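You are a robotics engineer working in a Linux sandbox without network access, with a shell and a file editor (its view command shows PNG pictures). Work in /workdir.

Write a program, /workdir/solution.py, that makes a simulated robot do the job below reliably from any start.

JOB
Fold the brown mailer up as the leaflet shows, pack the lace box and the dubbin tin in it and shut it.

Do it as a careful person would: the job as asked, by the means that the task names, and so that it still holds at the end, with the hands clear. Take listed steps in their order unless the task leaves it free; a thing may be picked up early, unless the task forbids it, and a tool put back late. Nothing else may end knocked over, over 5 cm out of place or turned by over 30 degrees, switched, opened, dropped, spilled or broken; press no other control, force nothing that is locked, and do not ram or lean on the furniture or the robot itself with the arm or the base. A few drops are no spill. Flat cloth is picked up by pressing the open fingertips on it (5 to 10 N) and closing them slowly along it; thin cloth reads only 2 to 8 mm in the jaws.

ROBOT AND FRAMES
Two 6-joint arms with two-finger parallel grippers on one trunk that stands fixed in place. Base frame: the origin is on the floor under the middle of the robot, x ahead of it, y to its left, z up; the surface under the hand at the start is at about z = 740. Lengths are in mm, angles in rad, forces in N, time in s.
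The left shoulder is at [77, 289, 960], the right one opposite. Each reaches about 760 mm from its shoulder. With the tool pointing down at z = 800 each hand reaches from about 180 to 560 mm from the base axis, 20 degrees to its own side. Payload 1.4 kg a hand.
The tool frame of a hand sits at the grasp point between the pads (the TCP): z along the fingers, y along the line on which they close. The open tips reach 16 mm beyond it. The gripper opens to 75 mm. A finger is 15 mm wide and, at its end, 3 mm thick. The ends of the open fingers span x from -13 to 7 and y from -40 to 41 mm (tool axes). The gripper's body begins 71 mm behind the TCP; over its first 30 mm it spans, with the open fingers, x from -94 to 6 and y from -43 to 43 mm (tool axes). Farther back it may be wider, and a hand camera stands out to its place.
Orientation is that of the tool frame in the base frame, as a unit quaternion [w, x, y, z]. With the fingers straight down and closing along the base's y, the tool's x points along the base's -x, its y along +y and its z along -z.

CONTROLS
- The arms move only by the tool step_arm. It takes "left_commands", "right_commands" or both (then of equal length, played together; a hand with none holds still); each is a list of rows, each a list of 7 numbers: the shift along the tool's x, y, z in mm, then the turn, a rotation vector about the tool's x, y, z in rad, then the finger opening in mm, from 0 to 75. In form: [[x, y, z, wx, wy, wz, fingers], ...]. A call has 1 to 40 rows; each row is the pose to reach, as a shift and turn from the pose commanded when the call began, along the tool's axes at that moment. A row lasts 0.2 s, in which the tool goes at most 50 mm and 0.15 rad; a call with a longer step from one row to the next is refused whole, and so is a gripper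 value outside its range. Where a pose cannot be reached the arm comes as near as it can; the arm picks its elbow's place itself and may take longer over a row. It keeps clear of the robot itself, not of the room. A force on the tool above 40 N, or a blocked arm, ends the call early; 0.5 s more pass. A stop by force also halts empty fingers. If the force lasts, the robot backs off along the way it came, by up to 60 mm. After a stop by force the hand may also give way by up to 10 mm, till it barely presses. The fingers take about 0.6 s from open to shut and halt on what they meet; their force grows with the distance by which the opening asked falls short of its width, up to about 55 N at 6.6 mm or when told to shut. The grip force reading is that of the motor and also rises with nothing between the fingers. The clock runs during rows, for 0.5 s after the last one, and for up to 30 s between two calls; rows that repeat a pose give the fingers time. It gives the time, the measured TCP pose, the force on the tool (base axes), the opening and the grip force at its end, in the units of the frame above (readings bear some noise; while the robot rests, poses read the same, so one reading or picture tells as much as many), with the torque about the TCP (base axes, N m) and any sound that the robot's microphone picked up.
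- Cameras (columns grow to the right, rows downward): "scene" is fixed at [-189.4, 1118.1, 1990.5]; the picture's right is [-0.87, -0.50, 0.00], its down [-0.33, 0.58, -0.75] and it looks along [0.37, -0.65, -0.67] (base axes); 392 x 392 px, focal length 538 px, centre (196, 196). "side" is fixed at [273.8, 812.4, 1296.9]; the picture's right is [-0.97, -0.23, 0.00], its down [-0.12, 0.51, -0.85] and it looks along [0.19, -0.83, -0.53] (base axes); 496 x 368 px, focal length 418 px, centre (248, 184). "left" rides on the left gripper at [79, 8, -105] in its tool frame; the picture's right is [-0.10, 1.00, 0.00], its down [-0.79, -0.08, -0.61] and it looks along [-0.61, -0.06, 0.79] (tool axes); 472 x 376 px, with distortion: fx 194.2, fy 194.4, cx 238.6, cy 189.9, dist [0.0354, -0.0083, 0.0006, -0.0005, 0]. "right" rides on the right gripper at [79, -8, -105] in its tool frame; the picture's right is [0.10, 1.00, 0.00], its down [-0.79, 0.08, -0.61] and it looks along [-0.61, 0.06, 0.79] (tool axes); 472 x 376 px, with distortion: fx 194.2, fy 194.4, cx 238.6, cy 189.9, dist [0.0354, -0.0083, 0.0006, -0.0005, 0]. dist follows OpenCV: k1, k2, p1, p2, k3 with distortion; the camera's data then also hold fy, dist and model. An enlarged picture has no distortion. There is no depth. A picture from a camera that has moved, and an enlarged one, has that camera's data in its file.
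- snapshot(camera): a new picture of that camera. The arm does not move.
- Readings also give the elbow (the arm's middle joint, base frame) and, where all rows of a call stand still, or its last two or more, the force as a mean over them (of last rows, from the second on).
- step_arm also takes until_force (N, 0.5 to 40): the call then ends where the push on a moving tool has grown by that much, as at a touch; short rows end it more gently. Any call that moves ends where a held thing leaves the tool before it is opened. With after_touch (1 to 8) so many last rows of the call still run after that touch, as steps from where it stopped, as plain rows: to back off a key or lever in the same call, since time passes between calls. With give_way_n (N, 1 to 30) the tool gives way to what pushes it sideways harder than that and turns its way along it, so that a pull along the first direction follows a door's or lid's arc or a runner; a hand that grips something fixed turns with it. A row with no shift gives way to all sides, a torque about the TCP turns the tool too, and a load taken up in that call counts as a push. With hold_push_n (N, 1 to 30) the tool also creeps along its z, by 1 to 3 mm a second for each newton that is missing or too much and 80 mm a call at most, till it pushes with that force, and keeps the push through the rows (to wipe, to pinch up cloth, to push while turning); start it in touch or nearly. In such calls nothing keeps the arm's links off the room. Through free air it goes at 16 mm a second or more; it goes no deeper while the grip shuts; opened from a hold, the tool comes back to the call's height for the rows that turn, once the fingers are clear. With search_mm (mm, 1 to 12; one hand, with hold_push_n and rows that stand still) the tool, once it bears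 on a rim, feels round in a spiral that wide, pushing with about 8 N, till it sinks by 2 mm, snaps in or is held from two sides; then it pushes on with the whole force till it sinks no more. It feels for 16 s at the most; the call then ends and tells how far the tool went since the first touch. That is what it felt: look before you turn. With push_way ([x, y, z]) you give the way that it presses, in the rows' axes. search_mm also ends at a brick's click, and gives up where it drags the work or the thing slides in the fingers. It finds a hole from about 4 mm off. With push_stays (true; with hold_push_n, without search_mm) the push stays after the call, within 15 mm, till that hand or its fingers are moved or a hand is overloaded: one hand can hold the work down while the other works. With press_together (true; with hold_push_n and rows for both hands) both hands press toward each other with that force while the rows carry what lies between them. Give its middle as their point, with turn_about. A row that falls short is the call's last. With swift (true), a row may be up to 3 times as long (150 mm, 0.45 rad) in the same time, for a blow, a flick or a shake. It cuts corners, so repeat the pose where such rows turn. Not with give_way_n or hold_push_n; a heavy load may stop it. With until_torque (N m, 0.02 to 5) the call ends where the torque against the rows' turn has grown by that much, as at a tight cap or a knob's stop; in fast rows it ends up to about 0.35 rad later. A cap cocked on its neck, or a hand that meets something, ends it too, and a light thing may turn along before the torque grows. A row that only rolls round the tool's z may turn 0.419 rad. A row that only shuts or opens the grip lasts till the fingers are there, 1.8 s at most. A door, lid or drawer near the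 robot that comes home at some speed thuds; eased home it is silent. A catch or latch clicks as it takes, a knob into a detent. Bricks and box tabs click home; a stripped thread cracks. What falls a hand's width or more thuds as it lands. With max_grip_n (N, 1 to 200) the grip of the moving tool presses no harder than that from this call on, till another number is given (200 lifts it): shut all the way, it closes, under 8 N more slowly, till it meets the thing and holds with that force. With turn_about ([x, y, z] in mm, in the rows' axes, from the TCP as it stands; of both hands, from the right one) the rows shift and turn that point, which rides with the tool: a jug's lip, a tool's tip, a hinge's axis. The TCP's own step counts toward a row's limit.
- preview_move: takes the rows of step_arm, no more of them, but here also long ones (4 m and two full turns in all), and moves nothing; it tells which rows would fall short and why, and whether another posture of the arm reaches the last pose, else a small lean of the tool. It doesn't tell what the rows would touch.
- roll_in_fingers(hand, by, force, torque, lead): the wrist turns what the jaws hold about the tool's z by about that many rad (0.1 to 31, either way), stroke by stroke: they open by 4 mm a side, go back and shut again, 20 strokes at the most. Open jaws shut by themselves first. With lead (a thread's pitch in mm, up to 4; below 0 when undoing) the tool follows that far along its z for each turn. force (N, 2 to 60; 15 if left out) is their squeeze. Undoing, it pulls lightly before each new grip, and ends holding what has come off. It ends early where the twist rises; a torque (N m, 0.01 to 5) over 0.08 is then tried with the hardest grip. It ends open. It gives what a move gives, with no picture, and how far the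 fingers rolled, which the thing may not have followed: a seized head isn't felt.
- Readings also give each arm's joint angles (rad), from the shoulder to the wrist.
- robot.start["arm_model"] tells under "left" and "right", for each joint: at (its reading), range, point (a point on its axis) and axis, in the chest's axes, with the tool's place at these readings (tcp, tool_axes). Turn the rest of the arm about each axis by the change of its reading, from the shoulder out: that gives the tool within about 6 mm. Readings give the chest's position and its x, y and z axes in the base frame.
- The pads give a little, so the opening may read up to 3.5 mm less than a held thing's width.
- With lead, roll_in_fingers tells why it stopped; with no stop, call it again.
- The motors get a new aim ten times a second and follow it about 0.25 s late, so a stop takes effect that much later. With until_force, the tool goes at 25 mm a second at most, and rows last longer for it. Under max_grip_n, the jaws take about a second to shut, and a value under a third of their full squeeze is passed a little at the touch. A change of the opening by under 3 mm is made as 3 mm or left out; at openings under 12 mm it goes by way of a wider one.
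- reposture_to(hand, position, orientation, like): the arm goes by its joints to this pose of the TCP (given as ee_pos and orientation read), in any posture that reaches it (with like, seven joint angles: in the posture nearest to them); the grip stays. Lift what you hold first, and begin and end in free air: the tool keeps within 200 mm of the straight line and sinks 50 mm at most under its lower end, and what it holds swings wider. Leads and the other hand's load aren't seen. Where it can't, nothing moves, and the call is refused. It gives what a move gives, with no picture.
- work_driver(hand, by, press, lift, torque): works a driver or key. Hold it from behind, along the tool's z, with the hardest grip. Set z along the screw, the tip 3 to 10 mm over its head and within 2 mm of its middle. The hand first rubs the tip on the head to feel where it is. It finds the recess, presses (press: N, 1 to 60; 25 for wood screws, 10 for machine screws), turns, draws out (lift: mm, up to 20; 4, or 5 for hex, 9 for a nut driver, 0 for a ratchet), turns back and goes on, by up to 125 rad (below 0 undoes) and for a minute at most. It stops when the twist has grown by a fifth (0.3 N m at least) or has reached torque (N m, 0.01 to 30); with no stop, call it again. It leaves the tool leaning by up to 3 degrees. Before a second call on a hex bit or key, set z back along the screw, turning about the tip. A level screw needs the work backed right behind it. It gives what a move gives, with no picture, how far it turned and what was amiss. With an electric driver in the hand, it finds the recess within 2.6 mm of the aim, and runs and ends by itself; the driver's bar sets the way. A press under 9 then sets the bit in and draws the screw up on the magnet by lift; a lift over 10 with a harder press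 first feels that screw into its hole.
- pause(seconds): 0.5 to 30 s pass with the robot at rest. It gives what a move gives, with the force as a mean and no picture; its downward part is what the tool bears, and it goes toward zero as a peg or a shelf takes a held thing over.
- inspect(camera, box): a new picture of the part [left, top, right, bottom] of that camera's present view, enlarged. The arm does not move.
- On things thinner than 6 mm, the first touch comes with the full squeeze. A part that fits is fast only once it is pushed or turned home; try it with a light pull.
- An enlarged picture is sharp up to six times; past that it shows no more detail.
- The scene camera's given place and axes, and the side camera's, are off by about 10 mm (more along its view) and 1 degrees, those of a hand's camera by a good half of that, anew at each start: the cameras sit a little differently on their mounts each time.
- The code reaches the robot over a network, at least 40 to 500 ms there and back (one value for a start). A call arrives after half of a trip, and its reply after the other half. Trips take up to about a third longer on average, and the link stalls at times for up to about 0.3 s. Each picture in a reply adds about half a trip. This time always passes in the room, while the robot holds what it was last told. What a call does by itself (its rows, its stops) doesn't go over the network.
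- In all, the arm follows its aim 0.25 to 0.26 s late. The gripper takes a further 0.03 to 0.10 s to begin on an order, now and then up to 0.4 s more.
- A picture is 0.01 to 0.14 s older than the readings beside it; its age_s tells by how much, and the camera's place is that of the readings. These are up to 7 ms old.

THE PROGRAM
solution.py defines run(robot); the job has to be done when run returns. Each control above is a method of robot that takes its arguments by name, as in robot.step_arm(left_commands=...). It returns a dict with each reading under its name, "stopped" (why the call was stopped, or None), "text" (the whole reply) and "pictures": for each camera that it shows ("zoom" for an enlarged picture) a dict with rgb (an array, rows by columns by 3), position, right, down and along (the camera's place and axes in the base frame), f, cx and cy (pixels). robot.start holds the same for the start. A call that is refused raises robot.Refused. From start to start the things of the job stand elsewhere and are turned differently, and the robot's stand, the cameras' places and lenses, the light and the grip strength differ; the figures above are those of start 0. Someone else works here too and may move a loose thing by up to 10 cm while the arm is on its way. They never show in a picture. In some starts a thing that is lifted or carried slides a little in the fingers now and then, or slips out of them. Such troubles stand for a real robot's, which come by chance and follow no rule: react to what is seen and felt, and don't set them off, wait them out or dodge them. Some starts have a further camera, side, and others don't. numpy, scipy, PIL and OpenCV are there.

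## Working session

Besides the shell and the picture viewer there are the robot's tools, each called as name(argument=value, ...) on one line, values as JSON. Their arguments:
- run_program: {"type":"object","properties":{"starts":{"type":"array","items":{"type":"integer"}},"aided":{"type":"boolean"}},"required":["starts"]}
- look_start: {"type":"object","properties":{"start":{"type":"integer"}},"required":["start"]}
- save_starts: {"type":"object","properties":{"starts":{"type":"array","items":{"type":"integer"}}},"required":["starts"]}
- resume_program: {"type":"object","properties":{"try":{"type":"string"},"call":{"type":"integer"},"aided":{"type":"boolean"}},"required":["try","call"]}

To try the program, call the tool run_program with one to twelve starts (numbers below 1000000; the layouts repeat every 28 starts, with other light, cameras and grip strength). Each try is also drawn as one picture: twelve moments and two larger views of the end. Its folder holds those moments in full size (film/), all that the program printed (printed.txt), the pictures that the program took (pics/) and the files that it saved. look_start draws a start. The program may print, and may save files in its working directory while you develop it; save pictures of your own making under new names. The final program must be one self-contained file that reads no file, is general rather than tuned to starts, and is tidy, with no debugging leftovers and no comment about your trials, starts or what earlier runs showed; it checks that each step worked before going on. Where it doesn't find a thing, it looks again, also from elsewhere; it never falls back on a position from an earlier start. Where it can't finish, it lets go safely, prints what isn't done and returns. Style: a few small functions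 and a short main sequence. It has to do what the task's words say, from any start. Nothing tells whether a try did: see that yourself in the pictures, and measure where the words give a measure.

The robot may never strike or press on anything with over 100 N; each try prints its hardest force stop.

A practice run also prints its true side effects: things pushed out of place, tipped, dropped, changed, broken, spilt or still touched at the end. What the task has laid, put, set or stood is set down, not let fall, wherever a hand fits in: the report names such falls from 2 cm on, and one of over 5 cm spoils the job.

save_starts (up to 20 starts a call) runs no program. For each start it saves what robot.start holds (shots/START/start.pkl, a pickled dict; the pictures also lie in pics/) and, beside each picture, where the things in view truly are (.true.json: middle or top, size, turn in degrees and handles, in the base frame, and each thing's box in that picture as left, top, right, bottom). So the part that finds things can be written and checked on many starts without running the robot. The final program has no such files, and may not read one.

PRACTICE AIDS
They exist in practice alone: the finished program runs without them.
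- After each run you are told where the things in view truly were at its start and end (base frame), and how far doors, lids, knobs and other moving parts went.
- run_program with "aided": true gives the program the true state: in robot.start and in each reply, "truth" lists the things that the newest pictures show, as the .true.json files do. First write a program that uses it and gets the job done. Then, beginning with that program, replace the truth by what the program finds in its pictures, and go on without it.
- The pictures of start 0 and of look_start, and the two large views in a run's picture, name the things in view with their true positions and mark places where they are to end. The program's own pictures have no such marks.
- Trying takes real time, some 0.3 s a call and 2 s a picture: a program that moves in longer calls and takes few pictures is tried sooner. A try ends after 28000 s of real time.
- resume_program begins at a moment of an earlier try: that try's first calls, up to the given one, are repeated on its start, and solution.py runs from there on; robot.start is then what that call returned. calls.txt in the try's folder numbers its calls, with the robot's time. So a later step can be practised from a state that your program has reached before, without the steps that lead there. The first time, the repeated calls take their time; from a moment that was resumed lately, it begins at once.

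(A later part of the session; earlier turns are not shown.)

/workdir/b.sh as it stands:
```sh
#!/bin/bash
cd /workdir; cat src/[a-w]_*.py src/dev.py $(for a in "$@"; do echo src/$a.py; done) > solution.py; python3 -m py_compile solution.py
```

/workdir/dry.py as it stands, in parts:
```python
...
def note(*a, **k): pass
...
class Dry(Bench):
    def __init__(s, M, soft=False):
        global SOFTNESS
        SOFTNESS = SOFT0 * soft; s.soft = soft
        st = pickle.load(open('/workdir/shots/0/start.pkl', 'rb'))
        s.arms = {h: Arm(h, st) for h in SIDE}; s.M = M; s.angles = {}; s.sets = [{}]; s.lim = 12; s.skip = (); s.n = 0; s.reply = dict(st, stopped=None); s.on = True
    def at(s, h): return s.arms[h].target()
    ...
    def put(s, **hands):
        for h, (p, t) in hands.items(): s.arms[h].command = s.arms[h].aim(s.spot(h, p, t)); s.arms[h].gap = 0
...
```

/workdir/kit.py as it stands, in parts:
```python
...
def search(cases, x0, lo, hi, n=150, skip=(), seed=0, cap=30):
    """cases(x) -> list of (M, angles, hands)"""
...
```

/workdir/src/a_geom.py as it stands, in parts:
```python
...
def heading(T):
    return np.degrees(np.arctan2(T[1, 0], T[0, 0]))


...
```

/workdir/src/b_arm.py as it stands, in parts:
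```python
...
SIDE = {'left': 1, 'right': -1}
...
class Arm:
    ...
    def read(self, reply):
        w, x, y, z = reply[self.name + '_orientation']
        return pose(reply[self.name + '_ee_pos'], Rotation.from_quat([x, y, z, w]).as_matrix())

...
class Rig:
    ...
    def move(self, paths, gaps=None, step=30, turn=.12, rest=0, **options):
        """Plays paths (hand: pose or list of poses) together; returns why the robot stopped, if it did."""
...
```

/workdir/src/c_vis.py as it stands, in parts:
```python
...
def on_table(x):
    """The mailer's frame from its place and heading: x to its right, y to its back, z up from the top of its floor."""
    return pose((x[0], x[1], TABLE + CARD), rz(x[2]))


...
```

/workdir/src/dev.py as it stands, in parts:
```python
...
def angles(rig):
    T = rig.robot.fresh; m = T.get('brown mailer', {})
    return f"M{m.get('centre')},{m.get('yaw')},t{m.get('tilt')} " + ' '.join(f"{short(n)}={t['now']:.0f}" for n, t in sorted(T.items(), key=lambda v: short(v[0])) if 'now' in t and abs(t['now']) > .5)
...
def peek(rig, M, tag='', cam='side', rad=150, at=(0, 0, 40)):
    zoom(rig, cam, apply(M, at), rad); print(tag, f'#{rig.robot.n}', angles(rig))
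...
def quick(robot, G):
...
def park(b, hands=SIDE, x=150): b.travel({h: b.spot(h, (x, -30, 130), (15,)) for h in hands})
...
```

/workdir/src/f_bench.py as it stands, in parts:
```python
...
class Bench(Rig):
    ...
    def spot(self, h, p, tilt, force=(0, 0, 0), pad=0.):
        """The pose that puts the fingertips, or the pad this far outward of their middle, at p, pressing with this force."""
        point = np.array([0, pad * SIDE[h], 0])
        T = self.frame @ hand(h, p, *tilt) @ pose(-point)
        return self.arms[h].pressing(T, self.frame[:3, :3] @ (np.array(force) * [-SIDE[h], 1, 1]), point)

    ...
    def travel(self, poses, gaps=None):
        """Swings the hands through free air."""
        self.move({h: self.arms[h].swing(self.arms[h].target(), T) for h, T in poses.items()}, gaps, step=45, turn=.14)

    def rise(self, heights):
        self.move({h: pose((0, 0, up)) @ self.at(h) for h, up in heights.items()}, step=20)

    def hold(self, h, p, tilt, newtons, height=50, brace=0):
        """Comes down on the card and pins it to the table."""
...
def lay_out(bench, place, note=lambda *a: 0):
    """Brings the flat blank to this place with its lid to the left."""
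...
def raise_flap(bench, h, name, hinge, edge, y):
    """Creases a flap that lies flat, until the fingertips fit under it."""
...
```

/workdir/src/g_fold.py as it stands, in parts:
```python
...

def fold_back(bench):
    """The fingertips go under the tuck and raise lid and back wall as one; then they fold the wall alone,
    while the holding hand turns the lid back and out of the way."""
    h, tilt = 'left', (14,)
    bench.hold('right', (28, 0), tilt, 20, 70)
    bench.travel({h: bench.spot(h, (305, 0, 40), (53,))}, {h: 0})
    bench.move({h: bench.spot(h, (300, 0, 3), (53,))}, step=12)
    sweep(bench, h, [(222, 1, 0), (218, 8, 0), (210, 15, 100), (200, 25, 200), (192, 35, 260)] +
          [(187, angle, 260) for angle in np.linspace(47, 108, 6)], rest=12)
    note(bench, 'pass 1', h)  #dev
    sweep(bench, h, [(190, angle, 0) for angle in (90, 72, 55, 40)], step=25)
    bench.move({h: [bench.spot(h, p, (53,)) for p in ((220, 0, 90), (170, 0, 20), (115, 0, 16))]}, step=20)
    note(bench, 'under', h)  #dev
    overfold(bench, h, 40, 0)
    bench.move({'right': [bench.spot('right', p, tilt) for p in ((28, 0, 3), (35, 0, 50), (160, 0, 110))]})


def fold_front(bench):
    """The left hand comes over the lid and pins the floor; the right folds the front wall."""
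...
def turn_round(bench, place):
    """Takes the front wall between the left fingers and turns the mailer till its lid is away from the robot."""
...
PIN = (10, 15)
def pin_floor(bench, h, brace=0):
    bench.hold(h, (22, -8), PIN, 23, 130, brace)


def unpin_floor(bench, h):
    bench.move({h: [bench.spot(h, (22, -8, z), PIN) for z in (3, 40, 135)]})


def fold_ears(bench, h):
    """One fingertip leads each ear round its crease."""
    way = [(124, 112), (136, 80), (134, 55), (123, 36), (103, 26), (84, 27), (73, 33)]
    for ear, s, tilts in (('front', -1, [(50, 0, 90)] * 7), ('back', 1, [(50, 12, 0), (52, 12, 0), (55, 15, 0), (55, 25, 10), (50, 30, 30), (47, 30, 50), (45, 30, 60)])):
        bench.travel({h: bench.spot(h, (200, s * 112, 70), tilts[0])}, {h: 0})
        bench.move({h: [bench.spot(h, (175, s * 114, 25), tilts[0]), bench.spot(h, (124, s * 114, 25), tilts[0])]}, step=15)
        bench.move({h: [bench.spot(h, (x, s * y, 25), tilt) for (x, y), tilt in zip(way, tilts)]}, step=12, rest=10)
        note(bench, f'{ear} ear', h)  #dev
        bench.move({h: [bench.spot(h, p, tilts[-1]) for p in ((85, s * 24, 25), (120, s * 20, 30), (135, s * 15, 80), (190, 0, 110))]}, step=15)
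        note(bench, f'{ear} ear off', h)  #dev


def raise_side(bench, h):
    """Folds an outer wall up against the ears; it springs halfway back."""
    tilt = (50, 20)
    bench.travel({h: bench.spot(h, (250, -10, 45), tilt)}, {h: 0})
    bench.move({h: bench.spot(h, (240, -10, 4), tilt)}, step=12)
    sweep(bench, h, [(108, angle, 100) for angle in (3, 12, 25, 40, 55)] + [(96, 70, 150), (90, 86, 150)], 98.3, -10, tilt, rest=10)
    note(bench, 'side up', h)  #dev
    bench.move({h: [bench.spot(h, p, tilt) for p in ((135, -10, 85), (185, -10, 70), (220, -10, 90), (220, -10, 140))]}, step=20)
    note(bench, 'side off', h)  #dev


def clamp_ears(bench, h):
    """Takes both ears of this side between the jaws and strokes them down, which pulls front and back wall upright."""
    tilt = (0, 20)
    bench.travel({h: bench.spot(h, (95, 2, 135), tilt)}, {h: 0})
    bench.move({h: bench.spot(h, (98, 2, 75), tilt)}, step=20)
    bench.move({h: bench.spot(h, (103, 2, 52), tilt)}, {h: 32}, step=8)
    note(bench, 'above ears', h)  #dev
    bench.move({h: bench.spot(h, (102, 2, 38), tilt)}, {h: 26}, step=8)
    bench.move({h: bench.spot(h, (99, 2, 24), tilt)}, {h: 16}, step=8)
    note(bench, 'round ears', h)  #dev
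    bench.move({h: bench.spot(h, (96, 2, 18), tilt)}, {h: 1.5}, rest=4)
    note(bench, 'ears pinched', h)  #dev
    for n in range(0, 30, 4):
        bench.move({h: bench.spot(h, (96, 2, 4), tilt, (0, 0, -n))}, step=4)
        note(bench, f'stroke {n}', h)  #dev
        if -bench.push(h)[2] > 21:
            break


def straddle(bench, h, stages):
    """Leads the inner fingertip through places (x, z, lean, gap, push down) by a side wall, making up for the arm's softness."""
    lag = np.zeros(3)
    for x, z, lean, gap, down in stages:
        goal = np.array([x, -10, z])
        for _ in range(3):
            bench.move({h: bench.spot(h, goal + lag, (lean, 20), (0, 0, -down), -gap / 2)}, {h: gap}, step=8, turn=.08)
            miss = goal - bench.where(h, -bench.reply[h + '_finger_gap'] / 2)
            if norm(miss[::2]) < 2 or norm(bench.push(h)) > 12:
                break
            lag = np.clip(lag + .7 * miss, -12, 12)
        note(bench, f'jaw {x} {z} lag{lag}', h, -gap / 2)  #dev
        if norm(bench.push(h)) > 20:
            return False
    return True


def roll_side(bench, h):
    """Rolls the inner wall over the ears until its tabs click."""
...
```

```bash
cd /workdir && cat > t.py <<'EOF'
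exec(open('/workdir/kit.py').read())
M = on_table([385, 0, -90])
def tip(th, r, z, s):
    t = np.radians(th); return (95 + r*np.cos(t) + 5.5*np.sin(t), s*(59 - r*np.sin(t) + 5.5*np.cos(t)), z)
for s, ear, other in ((-1, 'front', 'back'), (1, 'back', 'front')):
  for th, r in ((158, 44), (130, 40), (90, 36), (45, 38), (0, 42), (-45, 48)):
    def cases(x):
        a = dict(back=88, front=88, lid=-33, tuck=19); a[f'right {ear} ear'] = th; a[f'right {other} ear'] = -40 if ear == 'front' else 90
        return [(M, a, dict(right=(tip(th, r, 15, s), tuple(x), 0), left=((22, -8, 3), (10, 15), 0)))]
    print(ear, th, np.round(tip(th, r, 15, s)), end=' ')
    search(cases, (30, 0, 40) if s < 0 else (40, 30, 20), (0, -30, -50), (55, 45, 140), n=250, skip=('lfinger-', 'lbody-', 'lcam-', 'lwrist-'), cap=9)
EOF
time python3 t.py
```

```text
front 158 [ 56. -37.  15.] [ 43. -18.  72.] 9 rfinger-right front ear
front 130 [ 74. -25.  15.] [46. -2. 48.] 9 rfinger-right front ear
front 90 [100. -23.  15.] [ 44.  -1. -50.] 9 rfinger-right front ear
front 45 [126. -36.  15.] [ 41.  30. -50.] 11 rfinger-right front ear
front 0 [137. -64.  15.] [24. 43. 88.] 9 rfinger-right front ear
front -45 [125. -97.  15.] [ 55. -30.  36.] 5 rfinger-right front ear
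back 158 [56. 37. 15.] [ 55.  12. 105.] 8 rfinger-right back ear
back 130 [74. 25. 15.] [ 55.  23. -13.] 9 rfinger-right front ear
back 90 [100.  23.  15.] [44. 23. 13.] 10 rfinger-right back ear
back 45 [126.  36.  15.] [ 55. -12.  16.] 9 rfinger-right back ear
back 0 [137.  64.  15.] [ 30. -24. -50.] 2 rfinger-right back ear
back -45 [125.  97.  15.] [ 55.  44. -14.] 6 rfinger-right back ear
real	1m6.485s
user	1m4.949s
sys	0m0.248s
```

```bash
cd /workdir && for r in 030 031 042 043 045; do echo "== $r"; awk '/^def main/{p=1} p' runs/${r}_start0/solution.py; done; cat runs/045_start0/printed.txt | cut -c1-220 | grep -v "hold " | head -40
```

```text
== 030
def main(robot, G):
    b, M = quick(robot, G)
    seen(b, (L, R))
    lay_out(b, np.array([370, -40]), lambda s, t: print(s, round(t), '->', b.M[:2, 3], round(heading(b.M))))
    assert abs(heading(b.M)) < 10
    b.travel({R: b.spot(R, (200, -30, 130), (15,))})
    b.hold(L, (30, 0), (35,))
    prise(b, R, 59, 121.7, 18, 50, -30, lambda t: rep(b, t, R, 37.5, t != 'down'))
    b.rise({L: 80}); seen(b, (L, R), {'front': 15})
    b.travel({L: b.spot(L, (300, -30, 130), (15,))})
    b.hold(R, (-150, 0), (35,), height=70)
    prise(b, L, 236.4, 293.5, 16, 55, 0, lambda t: rep(b, t, L, 37.5, t != 'down'))
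    b.rise({R: 80}); seen(b, (L, R), {'front': 5, 'tuck': 15})
    assert robot.truth['tuck flap']['now'] > 8
    b.hold(R, (35, 0), (55,), height=70)
    h, a = L, (52,)
    b.travel({h: b.spot(h, (305, 0, 40), a)}, {h: 0})
    b.move({h: [b.spot(h, (300, 0, 3), a), b.spot(h, (282, 0, 3), a)]}, step=8); rep(b, 'in', h)
    for seg in (((222, 3), (218, 8), (210, 15)), ((200, 25), (188, 35)), ((170, 48), (140, 60)), ((100, 72), (70, 85), (54, 98)), ((52, 110), (52, 120), (52, 130)), ((52, 140), (52, 148))):
        path = []
        for r, d in seg:
            p, n = polar((59, -1.5), r, d, 4 if d > 30 else 0); path.append(b.spot(h, p, a, n * 260 / r))
        b.move({h: path}, step=8, rest=1); rep(b, f'{r},{d}', h); peek(b, b.M, rad=230, at=(0, 60, 60))
== 031
def main(robot, G):
    b, M = resume(robot, G, '030', 24); print(b.M[:2,3], heading(b.M)); seen(b, (L, R))
    b.travel({R: b.spot(R, (200, -30, 130), (15,))})
    b.hold(L, (30, -20), (40,), 28, brace=6); rep(b, 'hold', L, 0, False)
    raise_flap(b, R, 59, 121.7, -30, 50, lambda t: rep(b, t, R, 37.5, t != 'down'))
    b.rise({L: 80}); seen(b, (L, R), {'front': 15})
    b.travel({L: b.spot(L, (300, -30, 130), (15,))})
    b.hold(R, (-140, 0), (40,), 28, 70, 6); rep(b, 'hold', R, 0, False)
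    raise_flap(b, L, 236.4, 293.5, 0, 60, lambda t: rep(b, t, L, 37.5, t != 'down'))
    b.rise({R: 80}); seen(b, (L, R), {'front': 5, 'tuck': 15})
    assert robot.truth['tuck flap']['now'] > 8
    b.hold(R, (35, 0), (55,), height=70)
    h, a = L, (52,)
    b.travel({h: b.spot(h, (305, 0, 40), a)}, {h: 0})
    b.move({h: [b.spot(h, (300, 0, 3), a), b.spot(h, (282, 0, 3), a)]}, step=8); rep(b, 'in', h)
    for seg in (((222, 3), (218, 8), (210, 15)), ((200, 25), (188, 35)), ((170, 48), (140, 60)), ((100, 72), (70, 85), (54, 98)), ((52, 110), (52, 120), (52, 130)), ((52, 140), (52, 148))):
        path = []
        for r, d in seg:
            p, n = polar((59, -1.5), r, d, 4 if d > 30 else 0); path.append(b.spot(h, p, a, n * 260 / r))
        b.move({h: path}, step=8, rest=1); rep(b, f'{r},{d}', h); peek(b, b.M, rad=230, at=(0, 60, 60))
== 042
def main(robot, G):
    b, M = resume(robot, G, '041', 86); b.angles = {'front': 24, 'tuck': 25}; PEEK[0] = 0
    fold_back(b); note(b, 'back done', R)
    fold_front(b); note(b, 'front done', R)
    b.angles.update(front=88, back=84, lid=-27); seen(b, (L, R), {'back': 6, 'lid': 10, 'front': 6})
    turn_round(b, (400, 0))
    park(b, x=200); seen(b, (L, R), {'back': 6, 'lid': 6, 'front': 6})
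    pin_floor(b, L); note(b, 'pinned', L)
    fold_ears(b, R); unpin_floor(b, L)
    pin_floor(b, R); note(b, 'pinned', R)
    fold_ears(b, L)
    raise_flap(b, L, 165, 229, -5, 55, lambda t: 0)
    note(b, 'raised', L)
    raise_side(b, L); PEEK[0] = 130
    roll_side(b, L); note(b, 'done', L)
== 043
def main(robot, G):
    b, M = resume(robot, G, '041', 86); b.angles = {'front': 24, 'tuck': 25}; PEEK[0] = 0
    fold_back(b); note(b, 'back done', R)
    fold_front(b); note(b, 'front done', R)
    b.angles.update(front=88, back=84, lid=-27); seen(b, (L, R), {'back': 6, 'lid': 10, 'front': 6})
    turn_round(b, (385, 0))
    park(b, x=200); seen(b, (L, R), {'back': 6, 'lid': 6, 'front': 6})
    pin_floor(b, L); note(b, 'pinned', L)
    fold_ears(b, R); unpin_floor(b, L)
    pin_floor(b, R); note(b, 'pinned', R)
    fold_ears(b, L)
    raise_flap(b, L, 165, 229, -16, 55, lambda t: 0)
    note(b, 'raised', L)
    raise_side(b, L); PEEK[0] = 130
    roll_side(b, L); note(b, 'done', L)
== 045
def main(robot, G):
    b, M = resume(robot, G, '044', 110); h = R; tilt = (0, 20)
    overfold(b, R, 22, -25)
    b.move({'left': [b.spot('left', p, tilt) for p in ((26, -10, 3), (10, -10, 40), (0, -10, 110))]})
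    note(b, 'front done', R)
    b.angles.update(front=88, back=84, lid=-30); seen(b, (L, R), {'back': 6, 'lid': 10, 'front': 6})
    turn_round(b, (385, 0))
    park(b, x=200); seen(b, (L, R), {'back': 6, 'lid': 6, 'front': 6})
    pin_floor(b, L); note(b, 'pinned', L)
    fold_ears(b, R); unpin_floor(b, L)
    pin_floor(b, R); note(b, 'pinned', R)
    fold_ears(b, L)
    raise_flap(b, L, 165, 229, -16, 55, lambda t: 0)
    note(b, 'raised', L)
    raise_side(b, L); PEEK[0] = 130
    roll_side(b, L); note(b, 'done', L)
overfold #118 [ 17.1 -22.8  19.3] F [-7.4 -1.5 -9.8] g0 M[372.0, -41.0, 741.0],-1.0,t0 bw=85 fw=159 l=-33 lbe=-34 lfe=-72 rbe=-34 rfe=-72
front done #122 [240.  -24.2 117.7] F [ 0.2 -0.4  0.7] g0 M[372.0, -41.0, 741.0],-1.0,t0 bw=85 fw=95 l=-33 lbe=-34 lfe=-40 rbe=-34 rfe=-40 tf=19
  seen #124 [365.8 -35.2] 0.5 s=2.2 {'f': 95, 't': 25, 'b': 88, 'l': -39} 0.4s | true M[372.0, -41.0, 741.0],-1.0,t0 bw=85 fw=95 l=-33 lbe=-34 lfe=-40 rbe=-34 rfe=-40 tf=19
pinched #128 [-60.1 -34.9  38.3] F [ 0.5  0.  -0.7] g2 M[371.0, -42.0, 742.0],0.0,t0 bw=84 fw=90 l=-33 lbe=-33 lfe=-40 rbe=-34 rfe=-40
  seen #134 [382.1  -5.9] -89.1 s=0.9 {'f': 100, 't': 25, 'b': 80, 'l': -36} 0.6s | true M[384.0, -14.0, 742.0],-90.0,t0 lbe=-33 lfe=-40 rbe=-33 rfe=-40
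pinned #144 [14.9 -9.   4.4] F [ -5.9   2.1 -27.2] g0 M[384.0, -14.0, 741.0],-90.0,t0 bw=80 fw=89 l=-33 lbe=-33 lfe=-40 rfe=-40
front ear #148 [ 74.5 -31.8  22.2] F [-1.  -0.7  0.4] g0 M[385.0, -15.0, 741.0],-90.0,t0 bw=80 fw=85 l=-33 lbe=-33 lfe=-40 rbe=-33 rfe=134
front ear off #150 [189.7  -0.2 108.2] F [ 0.3  1.5 -0.5] g0 M[385.0, -15.0, 741.0],-90.0,t0 bw=80 fw=85 l=-33 lbe=-33 lfe=-40 rfe=74
back ear #154 [73.7 31.  21.7] F [-0.6  0.3  0.5] g0 M[385.0, -15.0, 741.0],-90.0,t0 bw=80 fw=85 lbe=-33 lfe=-40 rbe=131 rfe=74
back ear off #156 [190.2   1.6 107.4] F [-0.1  0.4  0.2] g0 M[385.0, -15.0, 741.0],-90.0,t0 bw=80 fw=85 lbe=-33 lfe=-40 rbe=72 rfe=62
pinned #167 [11.8 -8.3  6.1] F [ -3.9   0.9 -26. ] g0 M[385.0, -15.0, 741.0],-90.0,t0 bw=80 fw=85 l=-33 lfe=-40 rbe=72 rfe=62
front ear #171 [ 74.9 -31.   23.9] F [-0.5 -2.3 -0. ] g0 M[385.0, -15.0, 741.0],-90.0,t0 bw=80 fw=84 l=-33 lbe=-33 lfe=132 rbe=72 rfe=62
front ear off #173 [191.7  -0.7 110.1] F [ 0.1  1.6 -0. ] g0 M[385.0, -15.0, 741.0],-90.0,t0 bw=80 fw=84 l=-33 lfe=72 rbe=72 rfe=62
back ear #177 [73.9 32.8 23.4] F [-0.   0.7 -0.4] g0 M[385.0, -15.0, 741.0],-90.0,t0 bw=75 fw=84 lbe=128 lfe=72 rbe=72 rfe=62
back ear off #179 [191.    1.4 110.2] F [ 0.  -1.4  0.6] g0 M[385.0, -15.0, 741.0],-90.0,t0 bw=75 fw=84 l=-33 lbe=70 lfe=62 rbe=72 rfe=62
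raised #194 [215.2 -15.2 101.4] F [-1.  -1.   0.8] g75 M[385.0, -15.0, 741.0],-90.0,t0 bw=75 fw=84 l=-33 lbe=70 lfe=62 liw=1 rbe=71 rfe=62
  seen #196 [380.   -5.1] -89.9 s=1.5 {'f': 100, 't': 25, 'b': 80, 'l': -36, 'li': -2} 0.2s | true M[385.0, -15.0, 741.0],-90.0,t0 bw=75 fw=84 l=-33 lbe=70 lfe=62 liw=1 rbe=71 rfe=62
swept #201 [163.1  -9.8  85.9] F [-0.3  0.7 -0.6] g40 M[385.0, -15.0, 741.0],-90.0,t0 bw=75 fw=84 lbe=70 lfe=62 liw=1 rbe=71 rfe=62
jaw 122 88 42 40 lag[0. 0. 0.] #203 [122.7 -10.8  88. ] F [-1.9 -0.4 -0.3] g40 M[385.0, -15.0, 741.0],-90.0,t0 bw=75 fw=84 lbe=70 lfe=62 liw=1 rbe=71 rfe=62
jaw 100 85 40 40 lag[0. 0. 0.] #205 [101.2 -10.6  85. ] F [-0.5  1.2 -0.2] g40 M[385.0, -15.0, 741.0],-90.0,t0 bw=75 fw=84 lbe=70 lfe=62 liw=1 rbe=71 rfe=62
jaw 88 82 40 40 lag[0. 0. 0.] #207 [ 88.5 -12.4  82. ] F [ 0.4  0.5 -1. ] g40 M[385.0, -15.0, 741.0],-90.0,t0 bw=75 fw=84 lbe=70 lfe=62 liw=1 rbe=71 rfe=62
jaw 80 75 40 40 lag[0. 0. 0.] #209 [ 81.  -10.2  75.9] F [ 0.1 -0.1 -0.7] g40 M[385.0, -15.0, 741.0],-90.0,t0 bw=75 fw=86 lbe=70 lfe=62 liw=1 rbe=71 rfe=62
jaw 76 66 40 40 lag[  1.5 -10.   -7.6] #213 [75.7 -3.4 68.6] F [-1.3 -3.7 -2.3] g40 M[385.0, -15.0, 741.0],-90.0,t0 bw=75 fw=92 lbe=70 lfe=64 liw=1 rbe=71 rfe=62
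jaw 73 58 40 40 lag[  3.3 -10.  -10. ] #216 [70.7  0.8 65.5] F [ -3.8  -1.5 -11.7] g40 M[385.0, -15.0, 741.0],-90.0,t0 bw=75 fw=93 lbe=70 lfe=64 liw=1 rbe=71 rfe=62
jaw 71 51 37 37 lag[  8. -10. -10.] #220 [69.4  2.9 59.7] F [-1.3 -1.9 -7.3] g36 M[385.0, -15.0, 741.0],-90.0,t0 bw=75 fw=92 lbe=70 lfe=64 liw=1 rbe=71 rfe=62
jaw 71 43 28 34 lag[ 10. -10. -10.] #224 [69.   3.7 50.5] F [ 0.1 -1.3 -9.4] g33 M[385.0, -15.0, 741.0],-90.0,t0 bw=75 fw=92 lbe=70 lfe=64 liw=1 rbe=71 rfe=62
jaw 75 34 15 27 lag[ 10. -10. -10.] #228 [73.5  4.1 38.9] F [-0.5 -1.9 -9.1] g27 M[385.0, -15.0, 741.0],-90.0,t0 bw=75 fw=92 lbe=70 lfe=64 liw=1 rbe=71 rfe=62
jaw 80 26 4 21 lag[-0.6 -0.6 -1.6] #232 [ 80.3 -11.4  25.2] F [-1.   1.  -0.9] g21 M[385.0, -15.0, 741.0],-90.0,t0 bw=75 fw=86 lbe=70 lfe=53 liw=1 rbe=71 rfe=62
jaw 86 22 0 15 lag[-0.6 -0.6 -1.6] #234 [ 86.1 -10.9  21.6] F [-0.7  0.7  0.1] g15 M[385.0, -15.0, 741.0],-90.0,t0 bw=75 fw=86 lbe=70 lfe=55 liw=1 rbe=71 rfe=62
pinched #236 [ 93.5 -11.2  21.3] F [0.7 0.1 0.6] g0 M[385.0, -15.0, 741.0],-90.0,t0 bw=75 fw=86 lbe=70 lfe=55 liw=1 rbe=71 rfe=62
opened #238 [ 93.3 -10.9  21.8] F [ 0.6  0.2 -0.5] g30 M[385.0, -15.0, 741.0],-90.0,t0 bw=75 fw=86 lbe=70 lfe=46 liw=1 rbe=71 rfe=62
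done #240 [ 95.1  -9.9 100.3] F [ 0.  -1.1  1.1] g30 M[385.0, -15.0, 741.0],-90.0,t0 bw=75 fw=86 l=-33 lbe=70 lfe=55 rbe=71 rfe=62
```

```bash
cd /workdir && python3 - <<'EOF'
s=open('src/g_fold.py').read()
a=s.index('def fold_ears'); b=s.index('def raise_side')
s=s[:a]+'''EAR_WAY = [(124, 112, 25), (136, 80, 25), (134, 55, 25), (123, 36, 23), (103, 25, 21), (84, 24, 19), (68, 28, 18), (56, 37, 18)]
EAR_TILTS = {-1: [(50, 0, 90)] * 5 + [(48, -5, 85), (45, -11, 78), (44, -16, 75)],
             1: [(50, 12, 0), (52, 12, 0), (55, 15, 0), (55, 25, 10), (50, 28, 30), (50, 24, 58), (50, 20, 80), (50, 17, 95)]}


def fold_ears(bench, h):
    """One fingertip leads each ear round its crease and far past square, so that it springs back to about square."""
    for s, tilts in EAR_TILTS.items():
        way = [bench.spot(h, (x, s * y, z), tilt, (0, s * (x < 60), 0)) for (x, y, z), tilt in zip(EAR_WAY, tilts)]
        bench.travel({h: bench.spot(h, (200, s * 112, 70), tilts[0])}, {h: 0})
        bench.move({h: [bench.spot(h, (175, s * 114, 25), tilts[0])] + way}, step=14, rest=20)
        note(bench, f'{s} ear', h)  #dev
        bench.move({h: [bench.spot(h, (x, s * y, z), tilts[-2]) for x, y, z in ((76, 29, 25), (104, 30, 45), (130, 25, 85), (180, 10, 120))]}, step=15)
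        note(bench, f'{s} ear off', h)  #dev


'''+s[b:]
a=s.index('def clamp_ears'); b=s.index('def straddle')
s=s[:a]+s[b:]
s=s.replace('''def fold_back(bench):''','''def crease_ends(bench):
    """Lifts the front wall and the tuck off the table."""
    bench.travel({'right': bench.spot('right', (200, -30, 130), (15,))})
    bench.hold('left', (30, -20), (40,), 28, brace=6)
    raise_flap(bench, 'right', 'front', 59, 121.7, -30)
    bench.rise({'left': 80})
    bench.travel({'left': bench.spot('left', (300, -30, 130), (15,))})
    bench.hold('right', (-140, 0), (40,), 28, 70, 6)
    raise_flap(bench, 'left', 'tuck', 236.4, 293.5, 0)
    bench.rise({'right': 80})


def fold_back(bench):''')
open('src/g_fold.py','w').write(s)
EOF
sed -i "/print('   hold', n/d" src/f_bench.py
cat > t.py <<'EOF'
exec(open('/workdir/dry.py').read())
def seen(b,hands,doubt,near): b.angles.update({k:12 for k in doubt})
for soft,x,y in ((0,385,0),(1,385,0),(0,400,10),(0,370,-10)):
    b = Dry(on_table([x,y,-90]),soft); b.put(left=((200, -30, 130), (15,)), right=((200, -30, 130), (15,)))
    b.sets = [dict(back=86, lid=-33, tuck=19, front=88)]; b.lim=6; b.skip=('ear',)
    pin_floor(b,L); fold_ears(b,R); unpin_floor(b,L); b.travel({L:b.spot(L,(200,-8,150),PIN)}); pin_floor(b,R); fold_ears(b,L)
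    print()
b = Dry(A); b.put(left=((150, -30, 130), (15,)), right=((150, -30, 130), (15,))); crease_ends(b); fold_back(b)
EOF
python3 t.py 2>&1 | grep -v arc
```

```text
Traceback (most recent call last):
  File "/workdir/t.py", line 8, in <module>
    b = Dry(A); b.put(left=((150, -30, 130), (15,)), right=((150, -30, 130), (15,))); crease_ends(b); fold_back(b)
                                                                                                      ~~~~~~~~~^^^
  File "/workdir/src/g_fold.py", line 54, in fold_back
    overfold(bench, h, 40, 0)
    ~~~~~~~~^^^^^^^^^^^^^^^^^
  File "/workdir/src/g_fold.py", line 23, in overfold
    bench.robot.pause(seconds=8)
    ^^^^^^^^^^^
AttributeError: 'Dry' object has no attribute 'robot'
```

```bash
cd /workdir && sed -i "s/s.on = True$/s.on = True; s.robot = type('R', (), dict(pause=lambda **k: 0))/" dry.py && cat > src/x12.py <<'EOF'
def main(robot, G):
    b, M = quick(robot, G); seen(b, (L, R))
    lay_out(b, np.array([370, -40]), lambda s, t: print(s, round(t), '->', b.M[:2, 3], round(heading(b.M))))
    crease_ends(b); note(b, 'creased', R)
    fold_back(b); note(b, 'back done', R)
    fold_front(b); note(b, 'front done', R)
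    b.angles.update(front=92, back=90, lid=-33); seen(b, (L, R), {'back': 6, 'lid': 10, 'front': 6})
    turn_round(b, (385, 0))
    park(b, x=200); seen(b, (L, R), {'back': 6, 'lid': 6, 'front': 6})
    pin_floor(b, R); note(b, 'pinned', R)
    fold_ears(b, L); unpin_floor(b, R); b.travel({R: b.spot(R, (200, -8, 150), PIN)})
    pin_floor(b, L, 6); note(b, 'pinned', L)
    fold_ears(b, R); b.angles.update({f'{h} {e} ear': 88 for h in SIDE for e in ('front', 'back')}, front=86, back=86)
    raise_flap(b, R, 'right inner', 165, 229, -16)
    raise_side(b, R)
    roll_side(b, R); note(b, 'done', R); peek(b, b.M, rad=160); peek(b, b.M, rad=160, cam='scene')
EOF
./b.sh x12
```

```text
(no output)
```

run_program(starts=[0], aided=true)

```text
start 0: the program ran to its end; ended at 418 s after 254 calls; force stops 0; side effects: mailer is still touched; picture: runs/048_start0/film.png
truly, at the start (base frame, mm): brown mailer middle [411.0, -49.0, 741.0], turned -98.0 degrees; lace box middle [647.0, -268.0, 748.0], turned -96.0 degrees; brown mailer inside top [415.0, -50.0, 743.0], turned -98.0 degrees; dubbin tin middle [428.0, 370.0, 749.0], turned 167.0 degrees; brown mailer left front ear middle [340.0, 84.0, 741.0], turned to -0.0 degrees (shut 90.0, open 0.0); brown mailer left wall top middle [435.0, 114.0, 741.0], turned to 0.0 degrees (shut 90.0, open 0.0); brown mailer left outer wall middle [430.0, 80.0, 741.0], turned to -0.0 degrees (shut 90.0, open 0.0); brown mailer left inner wall middle [440.0, 148.0, 741.0], turned to 0.0 degrees (shut 90.0, open 0.0); brown mailer front wall middle [322.0, -36.0, 741.0], turned to 0.0 degrees (shut 90.0, open 0.0); brown mailer left back ear middle [517.0, 58.0, 741.0], turned to 0.0 degrees (shut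 90.0, open 0.0); brown mailer back wall middle [501.0, -62.0, 741.0], turned to -0.0 degrees (shut 90.0, open 0.0); brown mailer right front ear middle [305.0, -156.0, 741.0], turned to -0.0 degrees (shut 90.0, open 0.0); brown mailer right inner wall middle [382.0, -246.0, 741.0], turned to 0.0 degrees (shut 90.0, open 0.0); brown mailer left lid wing middle [605.0, 34.0, 741.0], turned to 0.0 degrees (shut 90.0, open 0.0); brown mailer right outer wall middle [392.0, -178.0, 741.0], turned to -0.0 degrees (shut 90.0, open 0.0); brown mailer right wall top middle [387.0, -212.0, 741.0], turned to 0.0 degrees (shut 90.0, open 0.0)
truly, at the end (base frame, mm): brown mailer middle [403.0, -14.0, 741.0], turned -95.0 degrees; lace box middle [647.0, -268.0, 748.0], turned -96.0 degrees; brown mailer inside top [407.0, -15.0, 743.0], turned -95.0 degrees; dubbin tin middle [428.0, 370.0, 749.0], turned 167.0 degrees; brown mailer front wall middle [341.0, -8.0, 773.0], turned to 84.4 degrees (shut 90.0, open 0.0); brown mailer right front ear middle [358.0, -105.0, 774.0], turned to 90.2 degrees (shut 90.0, open 0.0); brown mailer left front ear middle [353.0, 112.0, 772.0], turned to -0.7 degrees (shut 90.0, open 0.0); brown mailer left outer wall middle [415.0, 115.0, 742.0], turned to 0.2 degrees (shut 90.0, open 0.0); brown mailer back wall middle [466.0, -20.0, 773.0], turned to 81.5 degrees (shut 90.0, open 0.0); brown mailer right lid wing middle [491.0, -119.0, 858.0], turned to 66.4 degrees (shut 90.0, open 0.0); brown mailer right back ear middle [454.0, -141.0, 771.0], turned to 1.8 degrees (shut 90.0, open 0.0); brown mailer right outer wall middle [391.0, -144.0, 741.0], turned to -0.0 degrees (shut 90.0, open 0.0); brown mailer right wall top middle [387.0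, -178.0, 742.0], turned to 0.1 degrees (shut 90.0, open 0.0); brown mailer left wall top middle [419.0, 150.0, 742.0], turned to 0.2 degrees (shut 90.0, open 0.0); brown mailer left back ear middle [487.0, 98.0, 770.0], turned to -21.2 degrees (shut 90.0, open 0.0); brown mailer right inner wall middle [384.0, -210.0, 753.0], turned to 22.4 degrees (shut 90.0, open 0.0)
truly, parts that move: brown mailer left front ear turns from 90 (shut) to 0 (open) degrees: -0 at the start, -71.3 to 34.9 on the way, -0.7 at the end; brown mailer left wall top turns from 90 (shut) to 0 (open) degrees: 0 at the start, 0 to 0.2 on the way, 0.2 at the end; brown mailer left outer wall turns from 90 (shut) to 0 (open) degrees: -0 at the start, -0 to 0.2 on the way, 0.2 at the end; brown mailer left inner wall turns from 90 (shut) to 0 (open) degrees: 0 at the start, 0 to 0 on the way, -0 at the end; brown mailer front wall turns from 90 (shut) to 0 (open) degrees: 0 at the start, 0 to 158.9 on the way, 84.4 at the end; brown mailer left back ear turns from 90 (shut) to 0 (open) degrees: 0 at the start, -43.6 to 0.1 on the way, -21.2 at the end; brown mailer back wall turns from 90 (shut) to 0 (open) degrees: -0 at the start, -0.1 to 150.8 on the way, 81.5 at the end; brown mailer right front ear turns from 90 (shut) to 0 (open) degrees: -0 at the start, -71.3 to 168 on the way, 90.2 at the end
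 rlw=66 rwt=2
side up #215 [107.6 -10.4  90.6] F [-0.  -0.7 -1.1] g0 M[403.0, -14.0, 741.0],-95.0,t0 bw=82 fw=84 lbe=-21 lfe=-1 rbe=2 rfe=98 riw=22 rlw=66
side off #217 [220.2  -9.6 136.9] F [0.8 0.3 0.7] g0 M[403.0, -14.0, 741.0],-95.0,t0 bw=82 fw=84 l=-40 lbe=-21 lfe=-1 rfe=98 riw=22
jaw 100 85 lag[0. 0. 0.] #221 [100.3 -12.2  85.1] F [-0.1  1.1 -0.1] g40 M[403.0, -14.0, 741.0],-95.0,t0 bw=82 fw=84 lbe=-21 lfe=-1 rbe=2 rfe=98 riw=22 rlw=66
jaw 88 82 lag[-1.1  1.5  1.2] #224 [88.1 -9.6 82. ] F [-0.7  1.3  0.4] g40 M[403.0, -14.0, 741.0],-95.0,t0 bw=82 fw=84 lbe=-21 lfe=-1 rbe=2 rfe=98 riw=22 rlw=66
jaw 80 75 lag[-3.2  4.   7.3] #228 [ 79.8 -11.2  73.2] F [0.5 0.3 1.4] g40 M[403.0, -14.0, 741.0],-95.0,t0 bw=82 fw=84 lbe=-21 lfe=-1 rbe=2 rfe=98 riw=22 rlw=66
jaw 76 66 lag[-4.6  5.5  8.4] #231 [76.4 -9.4 66.3] F [-0.1  0.7 -0.4] g40 M[403.0, -14.0, 741.0],-95.0,t0 bw=82 fw=84 lbe=-21 lfe=-1 rbe=2 rfe=98 riw=22 rlw=66
jaw 73 58 lag[-4.6  5.5  8.4] #233 [ 73.8 -10.1  58.5] F [ 0.3 -0.3 -1. ] g40 M[403.0, -14.0, 741.0],-95.0,t0 bw=82 fw=84 lbe=-21 lfe=-1 rbe=2 rfe=98 riw=22 rlw=66
jaw 71 51 lag[-4.6  5.5  8.4] #235 [71.3 -9.7 52.4] F [ 0.5  1.  -0.7] g37 M[403.0, -14.0, 741.0],-95.0,t0 bw=82 fw=84 lbe=-21 lfe=-1 rbe=2 rfe=98 riw=22 rlw=66
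jaw 71 43 lag[-4.6  5.5  8.4] #237 [71.3 -9.1 44.3] F [-1.   0.2  0.2] g34 M[403.0, -14.0, 741.0],-95.0,t0 bw=82 fw=84 lbe=-21 lfe=-1 rbe=2 rfe=98 riw=22 rlw=66
jaw 75 34 lag[-3.3  3.8  4.5] #240 [ 74.8 -10.2  35.7] F [-0.   0.2 -0.4] g27 M[403.0, -14.0, 741.0],-95.0,t0 bw=82 fw=84 lbe=-21 lfe=-1 rbe=2 rfe=98 riw=22 rlw=66
jaw 80 26 lag[-1.1  1.4  0.7] #244 [80.  -9.8 25.9] F [ 0.  -0.1 -1.1] g21 M[403.0, -14.0, 741.0],-95.0,t0 bw=82 fw=84 lbe=-21 lfe=-1 rbe=2 rfe=98 riw=22 rlw=66
jaw 86 22 lag[-1.1  1.4  0.7] #246 [85.2 -8.  23.1] F [-1.2  0.1 -0.7] g15 M[403.0, -14.0, 741.0],-95.0,t0 bw=82 fw=84 lbe=-21 lfe=-1 rbe=2 rfe=97 riw=22 rlw=66
pinched #248 [93.  -8.5 22.2] F [-0.9 -0.6 -0.1] g2 M[403.0, -14.0, 741.0],-95.0,t0 bw=82 fw=84 lbe=-21 lfe=-1 rbe=2 rfe=90 riw=22 rlw=66
opened #250 [93.1 -8.1 22.3] F [ 0.2 -0.2 -0.3] g30 M[403.0, -14.0, 741.0],-95.0,t0 bw=82 fw=84 lbe=-21 lfe=-1 rbe=2 rfe=90 riw=22 rlw=66
done #252 [ 92.4  -7.1 100.9] F [-0.   0.3  0.4] g30 M[403.0, -14.0, 741.0],-95.0,t0 bw=82 fw=84 lbe=-21 lfe=-1 rbe=2 rfe=90 riw=22 rlw=66
 #253 M[403.0, -14.0, 741.0],-95.0,t0 bw=82 fw=84 lbe=-21 lfe=-1 rbe=2 rfe=90 riw=22 rlw=66
 #254 M[403.0, -14.0, 741.0],-95.0,t0 bw=82 fw=84 lbe=-21 lfe=-1 rbe=2 rfe=90 riw=22 rlw=66
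```

```bash
cd /workdir && cat runs/048_start0/printed.txt | cut -c1-250 | head -60
```

```text
  seen #3 [410.6 -39.7] -97.3 s=0.5 {} 0.4s | true M[411.0, -49.0, 741.0],-98.0,t0 
[-40.6  -0.3] 97 -> [374.8 -33.9] -94
[-4.8 -6.1] 94 -> [395.6 -23.6] -17
[-25.6 -16.4] 17 -> [386.2 -21. ] 0
[-16.2 -19. ] 0 -> [372.  -31.5] 0
   arc 18 [118.2 -31.3  13.9] [-13.9   2.8   2.4]
   arc 36 [ 69.5 -17.1  34.3] [0.2 0.2 0.8]
  seen #47 [372.  -31.6] 0.4 s=32.0 {'f': 6} 0.2s | true M[375.0, -39.0, 741.0],0.0,t0 fw=7
   arc 18 [106.7 -28.7  18.6] [-2.5  0.9  4.2]
   arc 36 [ 99.3 -27.4  35.2] [-1.6 -0.1  3.6]
   arc 54 [ 91.3 -27.6  45.5] [-2.3  0.4  3.5]
  seen #56 [372.  -31.4] 0.4 s=35.5 {'f': 24} 0.2s | true M[375.0, -39.0, 741.0],0.0,t0 fw=25
   arc 18 [295.9  -0.9  10.6] [-14.5  -0.1   1.5]
   arc 36 [290.1   0.6  25.4] [-12.7  -0.7  -1. ]
   arc 54 [246.8   4.3  35.8] [-0.4  0.1  0.6]
  seen #79 [370.7 -27. ] 0.8 s=3.5 {'f': 24, 't': 5} 0.2s | true M[371.0, -34.0, 742.0],0.0,t0 fw=25 tf=13
   arc 18 [273.4  -1.2  15.4] [-1.3  0.2  2.3]
  seen #86 [371.1 -26.2] 1.0 s=3.6 {'f': 24, 't': 8} 0.2s | true M[371.0, -34.0, 742.0],0.0,t0 fw=25 tf=14
creased #88 [-138.2    2.8   82. ] F [ 1.6 -2.6  0.5] g0 M[369.0, -40.0, 742.0],0.0,t0 fw=25 tf=14
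pass 1 #102 [  4.7  -1.7 179.4] F [-1.   1.7 -0.9] g0 M[369.0, -40.0, 741.0],0.0,t0 bw=98 fw=25 l=9 tf=17
under #105 [113.3   0.5  19. ] F [ 0.2  0.2 -1.4] g0 M[369.0, -40.0, 741.0],0.0,t0 bw=47 fw=25 l=1 tf=15
overfold #115 [16.6 -2.6 21.9] F [-15.   -0.2 -21.6] g0 M[369.0, -40.0, 741.0],0.0,t0 bw=151 fw=25 l=-54 lbe=-44 rbe=-44 tf=6
back done #119 [160.6  -0.4 107.7] F [0.2 0.9 1. ] g0 M[369.0, -40.0, 741.0],0.0,t0 bw=84 fw=25 l=-28 lbe=-21 rbe=-21 tf=10
held #130 [25.6 -9.6  4.3] F [ -0.1   1.  -19.2] g0 M[369.0, -40.0, 741.0],0.0,t0 bw=84 fw=25 l=-28 lbe=-21 rbe=-21
overfold #140 [ 17.  -24.5  18.8] F [-7.9 -1.3 -9.7] g0 M[369.0, -39.0, 741.0],0.0,t0 bw=84 fw=159 l=-28 lbe=-21 lfe=-71 rbe=-21 rfe=-71
front done #144 [240.3 -24.4 119.2] F [-0.4 -1.1  0.2] g0 M[369.0, -39.0, 741.0],0.0,t0 bw=84 fw=95 l=-28 lbe=-21 lfe=-40 rbe=-21 rfe=-40 tf=10
  seen #146 [362.  -33.6] 0.7 s=2.1 {'f': 94, 't': 8, 'b': 87, 'l': -36} 0.4s | true M[369.0, -39.0, 741.0],0.0,t0 bw=84 fw=95 l=-28 lbe=-21 lfe=-40 rbe=-21 rfe=-40 tf=10
pinched #150 [-60.5 -35.   37.4] F [0.2 0.2 0.8] g2 M[369.0, -41.0, 741.0],0.0,t0 bw=83 fw=89 l=-28 lbe=-21 lfe=-40 rbe=-21 rfe=-40
  seen #156 [382.1  -7.3] -88.8 s=0.8 {'f': 103, 't': 8, 'b': 80, 'l': -31} 0.6s | true M[385.0, -15.0, 741.0],-90.0,t0 lbe=-21 lfe=-40 rbe=-21 rfe=-40 row=1
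pinned #166 [19.6 -7.5  3.9] F [ -1.1   1.  -21.9] g0 M[385.0, -15.0, 741.0],-90.0,t0 bw=80 fw=88 l=-29 lbe=-21 lfe=-40 rbe=-21 rfe=-40 row=1
-1 ear #170 [ 89.9 -62.1  18.9] F [-23.4   0.8 -15.2] g0 M[400.0, -35.0, 741.0],-98.0,t0 bw=78 fw=94 l=-28 lbe=-21 lfe=35 rbe=-21 rfe=-40
-1 ear off #172 [180.  -10.8 118.6] F [-0.   1.7  0.3] g0 M[400.0, -35.0, 741.0],-98.0,t0 bw=78 fw=95 l=-28 lbe=-21 lfe=5 rbe=-21 rfe=-40
1 ear #176 [55.6 40.6 20.3] F [-0.2  0.6 -0.8] g0 M[400.0, -35.0, 741.0],-98.0,t0 bw=78 fw=92 lbe=-21 lfe=1 rbe=-21 rfe=-40
1 ear off #178 [181.2   9.5 118.8] F [ 0.2 -0.6  0.8] g0 M[400.0, -35.0, 741.0],-98.0,t0 bw=78 fw=90 l=-28 lbe=-21 lfe=-1 rbe=-21 rfe=-40
pinned #190 [18.4 -9.4  4. ] F [ -3.6  -0.6 -23.1] g0 M[399.0, -34.0, 741.0],-98.0,t0 bw=78 fw=87 lbe=-21 lfe=-1 rfe=-40
-1 ear #194 [ 55.8 -36.3  17.7] F [-0.7  0.2 -0.7] g0 M[399.0, -34.0, 741.0],-98.0,t0 bw=78 fw=85 lbe=-21 lfe=-1 rbe=-21 rfe=168
-1 ear off #196 [177.7 -10.  121.4] F [ 0.5  1.2 -0.3] g0 M[399.0, -34.0, 741.0],-98.0,t0 bw=78 fw=84 lbe=-21 lfe=-1 rbe=-21 rfe=98
1 ear #200 [89.5 73.6 23. ] F [-21.   -1.1  -9.8] g0 M[411.0, -10.0, 741.0],-91.0,t0 bw=136 fw=84 l=-72 lbe=-21 lfe=-1 rbe=-2 rfe=98 riw=1 rlw=116 rwt=1
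1 ear off #202 [180.4  10.3 117.5] F [ 0.7 -0.3  1.5] g0 M[403.0, -14.0, 741.0],-95.0,t0 bw=83 fw=84 lbe=-21 lfe=-1 rbe=2 rfe=98 riw=1 rlw=67 rwt=1
   arc 18 [220.9 -15.9  15.8] [-12.5   1.3  -1.5]
   arc 36 [212.6 -14.9  32.3] [-9.1  1.2 -4.1]
   arc 54 [184.9 -11.9  42.8] [-2.3 -0.1 -1. ]
  seen #211 [401.2  -6.9] -94.5 s=3.2 {'f': 86, 't': 8, 'b': 86, 'l': -31, 'lfe': 88, 'lbe': 88, 'rfe': 88, 'rbe': 88, 'ri': 26} 0.2s | true M[403.0, -14.0, 741.0],-95.0,t0 bw=82 fw=84 lbe=-21 lfe=-1 rbe=2 rfe=98 riw=23 rlw=66 rwt=2
side up #215 [107.6 -10.4  90.6] F [-0.  -0.7 -1.1] g0 M[403.0, -14.0, 741.0],-95.0,t0 bw=82 fw=84 lbe=-21 lfe=-1 rbe=2 rfe=98 riw=22 rlw=66
side off #217 [220.2  -9.6 136.9] F [0.8 0.3 0.7] g0 M[403.0, -14.0, 741.0],-95.0,t0 bw=82 fw=84 l=-40 lbe=-21 lfe=-1 rfe=98 riw=22
jaw 100 85 lag[0. 0. 0.] #221 [100.3 -12.2  85.1] F [-0.1  1.1 -0.1] g40 M[403.0, -14.0, 741.0],-95.0,t0 bw=82 fw=84 lbe=-21 lfe=-1 rbe=2 rfe=98 riw=22 rlw=66
jaw 88 82 lag[-1.1  1.5  1.2] #224 [88.1 -9.6 82. ] F [-0.7  1.3  0.4] g40 M[403.0, -14.0, 741.0],-95.0,t0 bw=82 fw=84 lbe=-21 lfe=-1 rbe=2 rfe=98 riw=22 rlw=66
jaw 80 75 lag[-3.2  4.   7.3] #228 [ 79.8 -11.2  73.2] F [0.5 0.3 1.4] g40 M[403.0, -14.0, 741.0],-95.0,t0 bw=82 fw=84 lbe=-21 lfe=-1 rbe=2 rfe=98 riw=22 rlw=66
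jaw 76 66 lag[-4.6  5.5  8.4] #231 [76.4 -9.4 66.3] F [-0.1  0.7 -0.4] g40 M[403.0, -14.0, 741.0],-95.0,t0 bw=82 fw=84 lbe=-21 lfe=-1 rbe=2 rfe=98 riw=22 rlw=66
jaw 73 58 lag[-4.6  5.5  8.4] #233 [ 73.8 -10.1  58.5] F [ 0.3 -0.3 -1. ] g40 M[403.0, -14.0, 741.0],-95.0,t0 bw=82 fw=84 lbe=-21 lfe=-1 rbe=2 rfe=98 riw=22 rlw=66
jaw 71 51 lag[-4.6  5.5  8.4] #235 [71.3 -9.7 52.4] F [ 0.5  1.  -0.7] g37 M[403.0, -14.0, 741.0],-95.0,t0 bw=82 fw=84 lbe=-21 lfe=-1 rbe=2 rfe=98 riw=22 rlw=66
jaw 71 43 lag[-4.6  5.5  8.4] #237 [71.3 -9.1 44.3] F [-1.   0.2  0.2] g34 M[403.0, -14.0, 741.0],-95.0,t0 bw=82 fw=84 lbe=-21 lfe=-1 rbe=2 rfe=98 riw=22 rlw=66
jaw 75 34 lag[-3.3  3.8  4.5] #240 [ 74.8 -10.2  35.7] F [-0.   0.2 -0.4] g27 M[403.0, -14.0, 741.0],-95.0,t0 bw=82 fw=84 lbe=-21 lfe=-1 rbe=2 rfe=98 riw=22 rlw=66
jaw 80 26 lag[-1.1  1.4  0.7] #244 [80.  -9.8 25.9] F [ 0.  -0.1 -1.1] g21 M[403.0, -14.0, 741.0],-95.0,t0 bw=82 fw=84 lbe=-21 lfe=-1 rbe=2 rfe=98 riw=22 rlw=66
jaw 86 22 lag[-1.1  1.4  0.7] #246 [85.2 -8.  23.1] F [-1.2  0.1 -0.7] g15 M[403.0, -14.0, 741.0],-95.0,t0 bw=82 fw=84 lbe=-21 lfe=-1 rbe=2 rfe=97 riw=22 rlw=66
pinched #248 [93.  -8.5 22.2] F [-0.9 -0.6 -0.1] g2 M[403.0, -14.0, 741.0],-95.0,t0 bw=82 fw=84 lbe=-21 lfe=-1 rbe=2 rfe=90 riw=22 rlw=66
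opened #250 [93.1 -8.1 22.3] F [ 0.2 -0.2 -0.3] g30 M[403.0, -14.0, 741.0],-95.0,t0 bw=82 fw=84 lbe=-21 lfe=-1 rbe=2 rfe=90 riw=22 rlw=66
done #252 [ 92.4  -7.1 100.9] F [-0.   0.3  0.4] g30 M[403.0, -14.0, 741.0],-95.0,t0 bw=82 fw=84 lbe=-21 lfe=-1 rbe=2 rfe=90 riw=22 rlw=66
 #253 M[403.0, -14.0, 741.0],-95.0,t0 bw=82 fw=84 lbe=-21 lfe=-1 rbe=2 rfe=90 riw=22 rlw=66
 #254 M[403.0, -14.0, 741.0],-95.0,t0 bw=82 fw=84 lbe=-21 lfe=-1 rbe=2 rfe=90 riw=22 rlw=66
```

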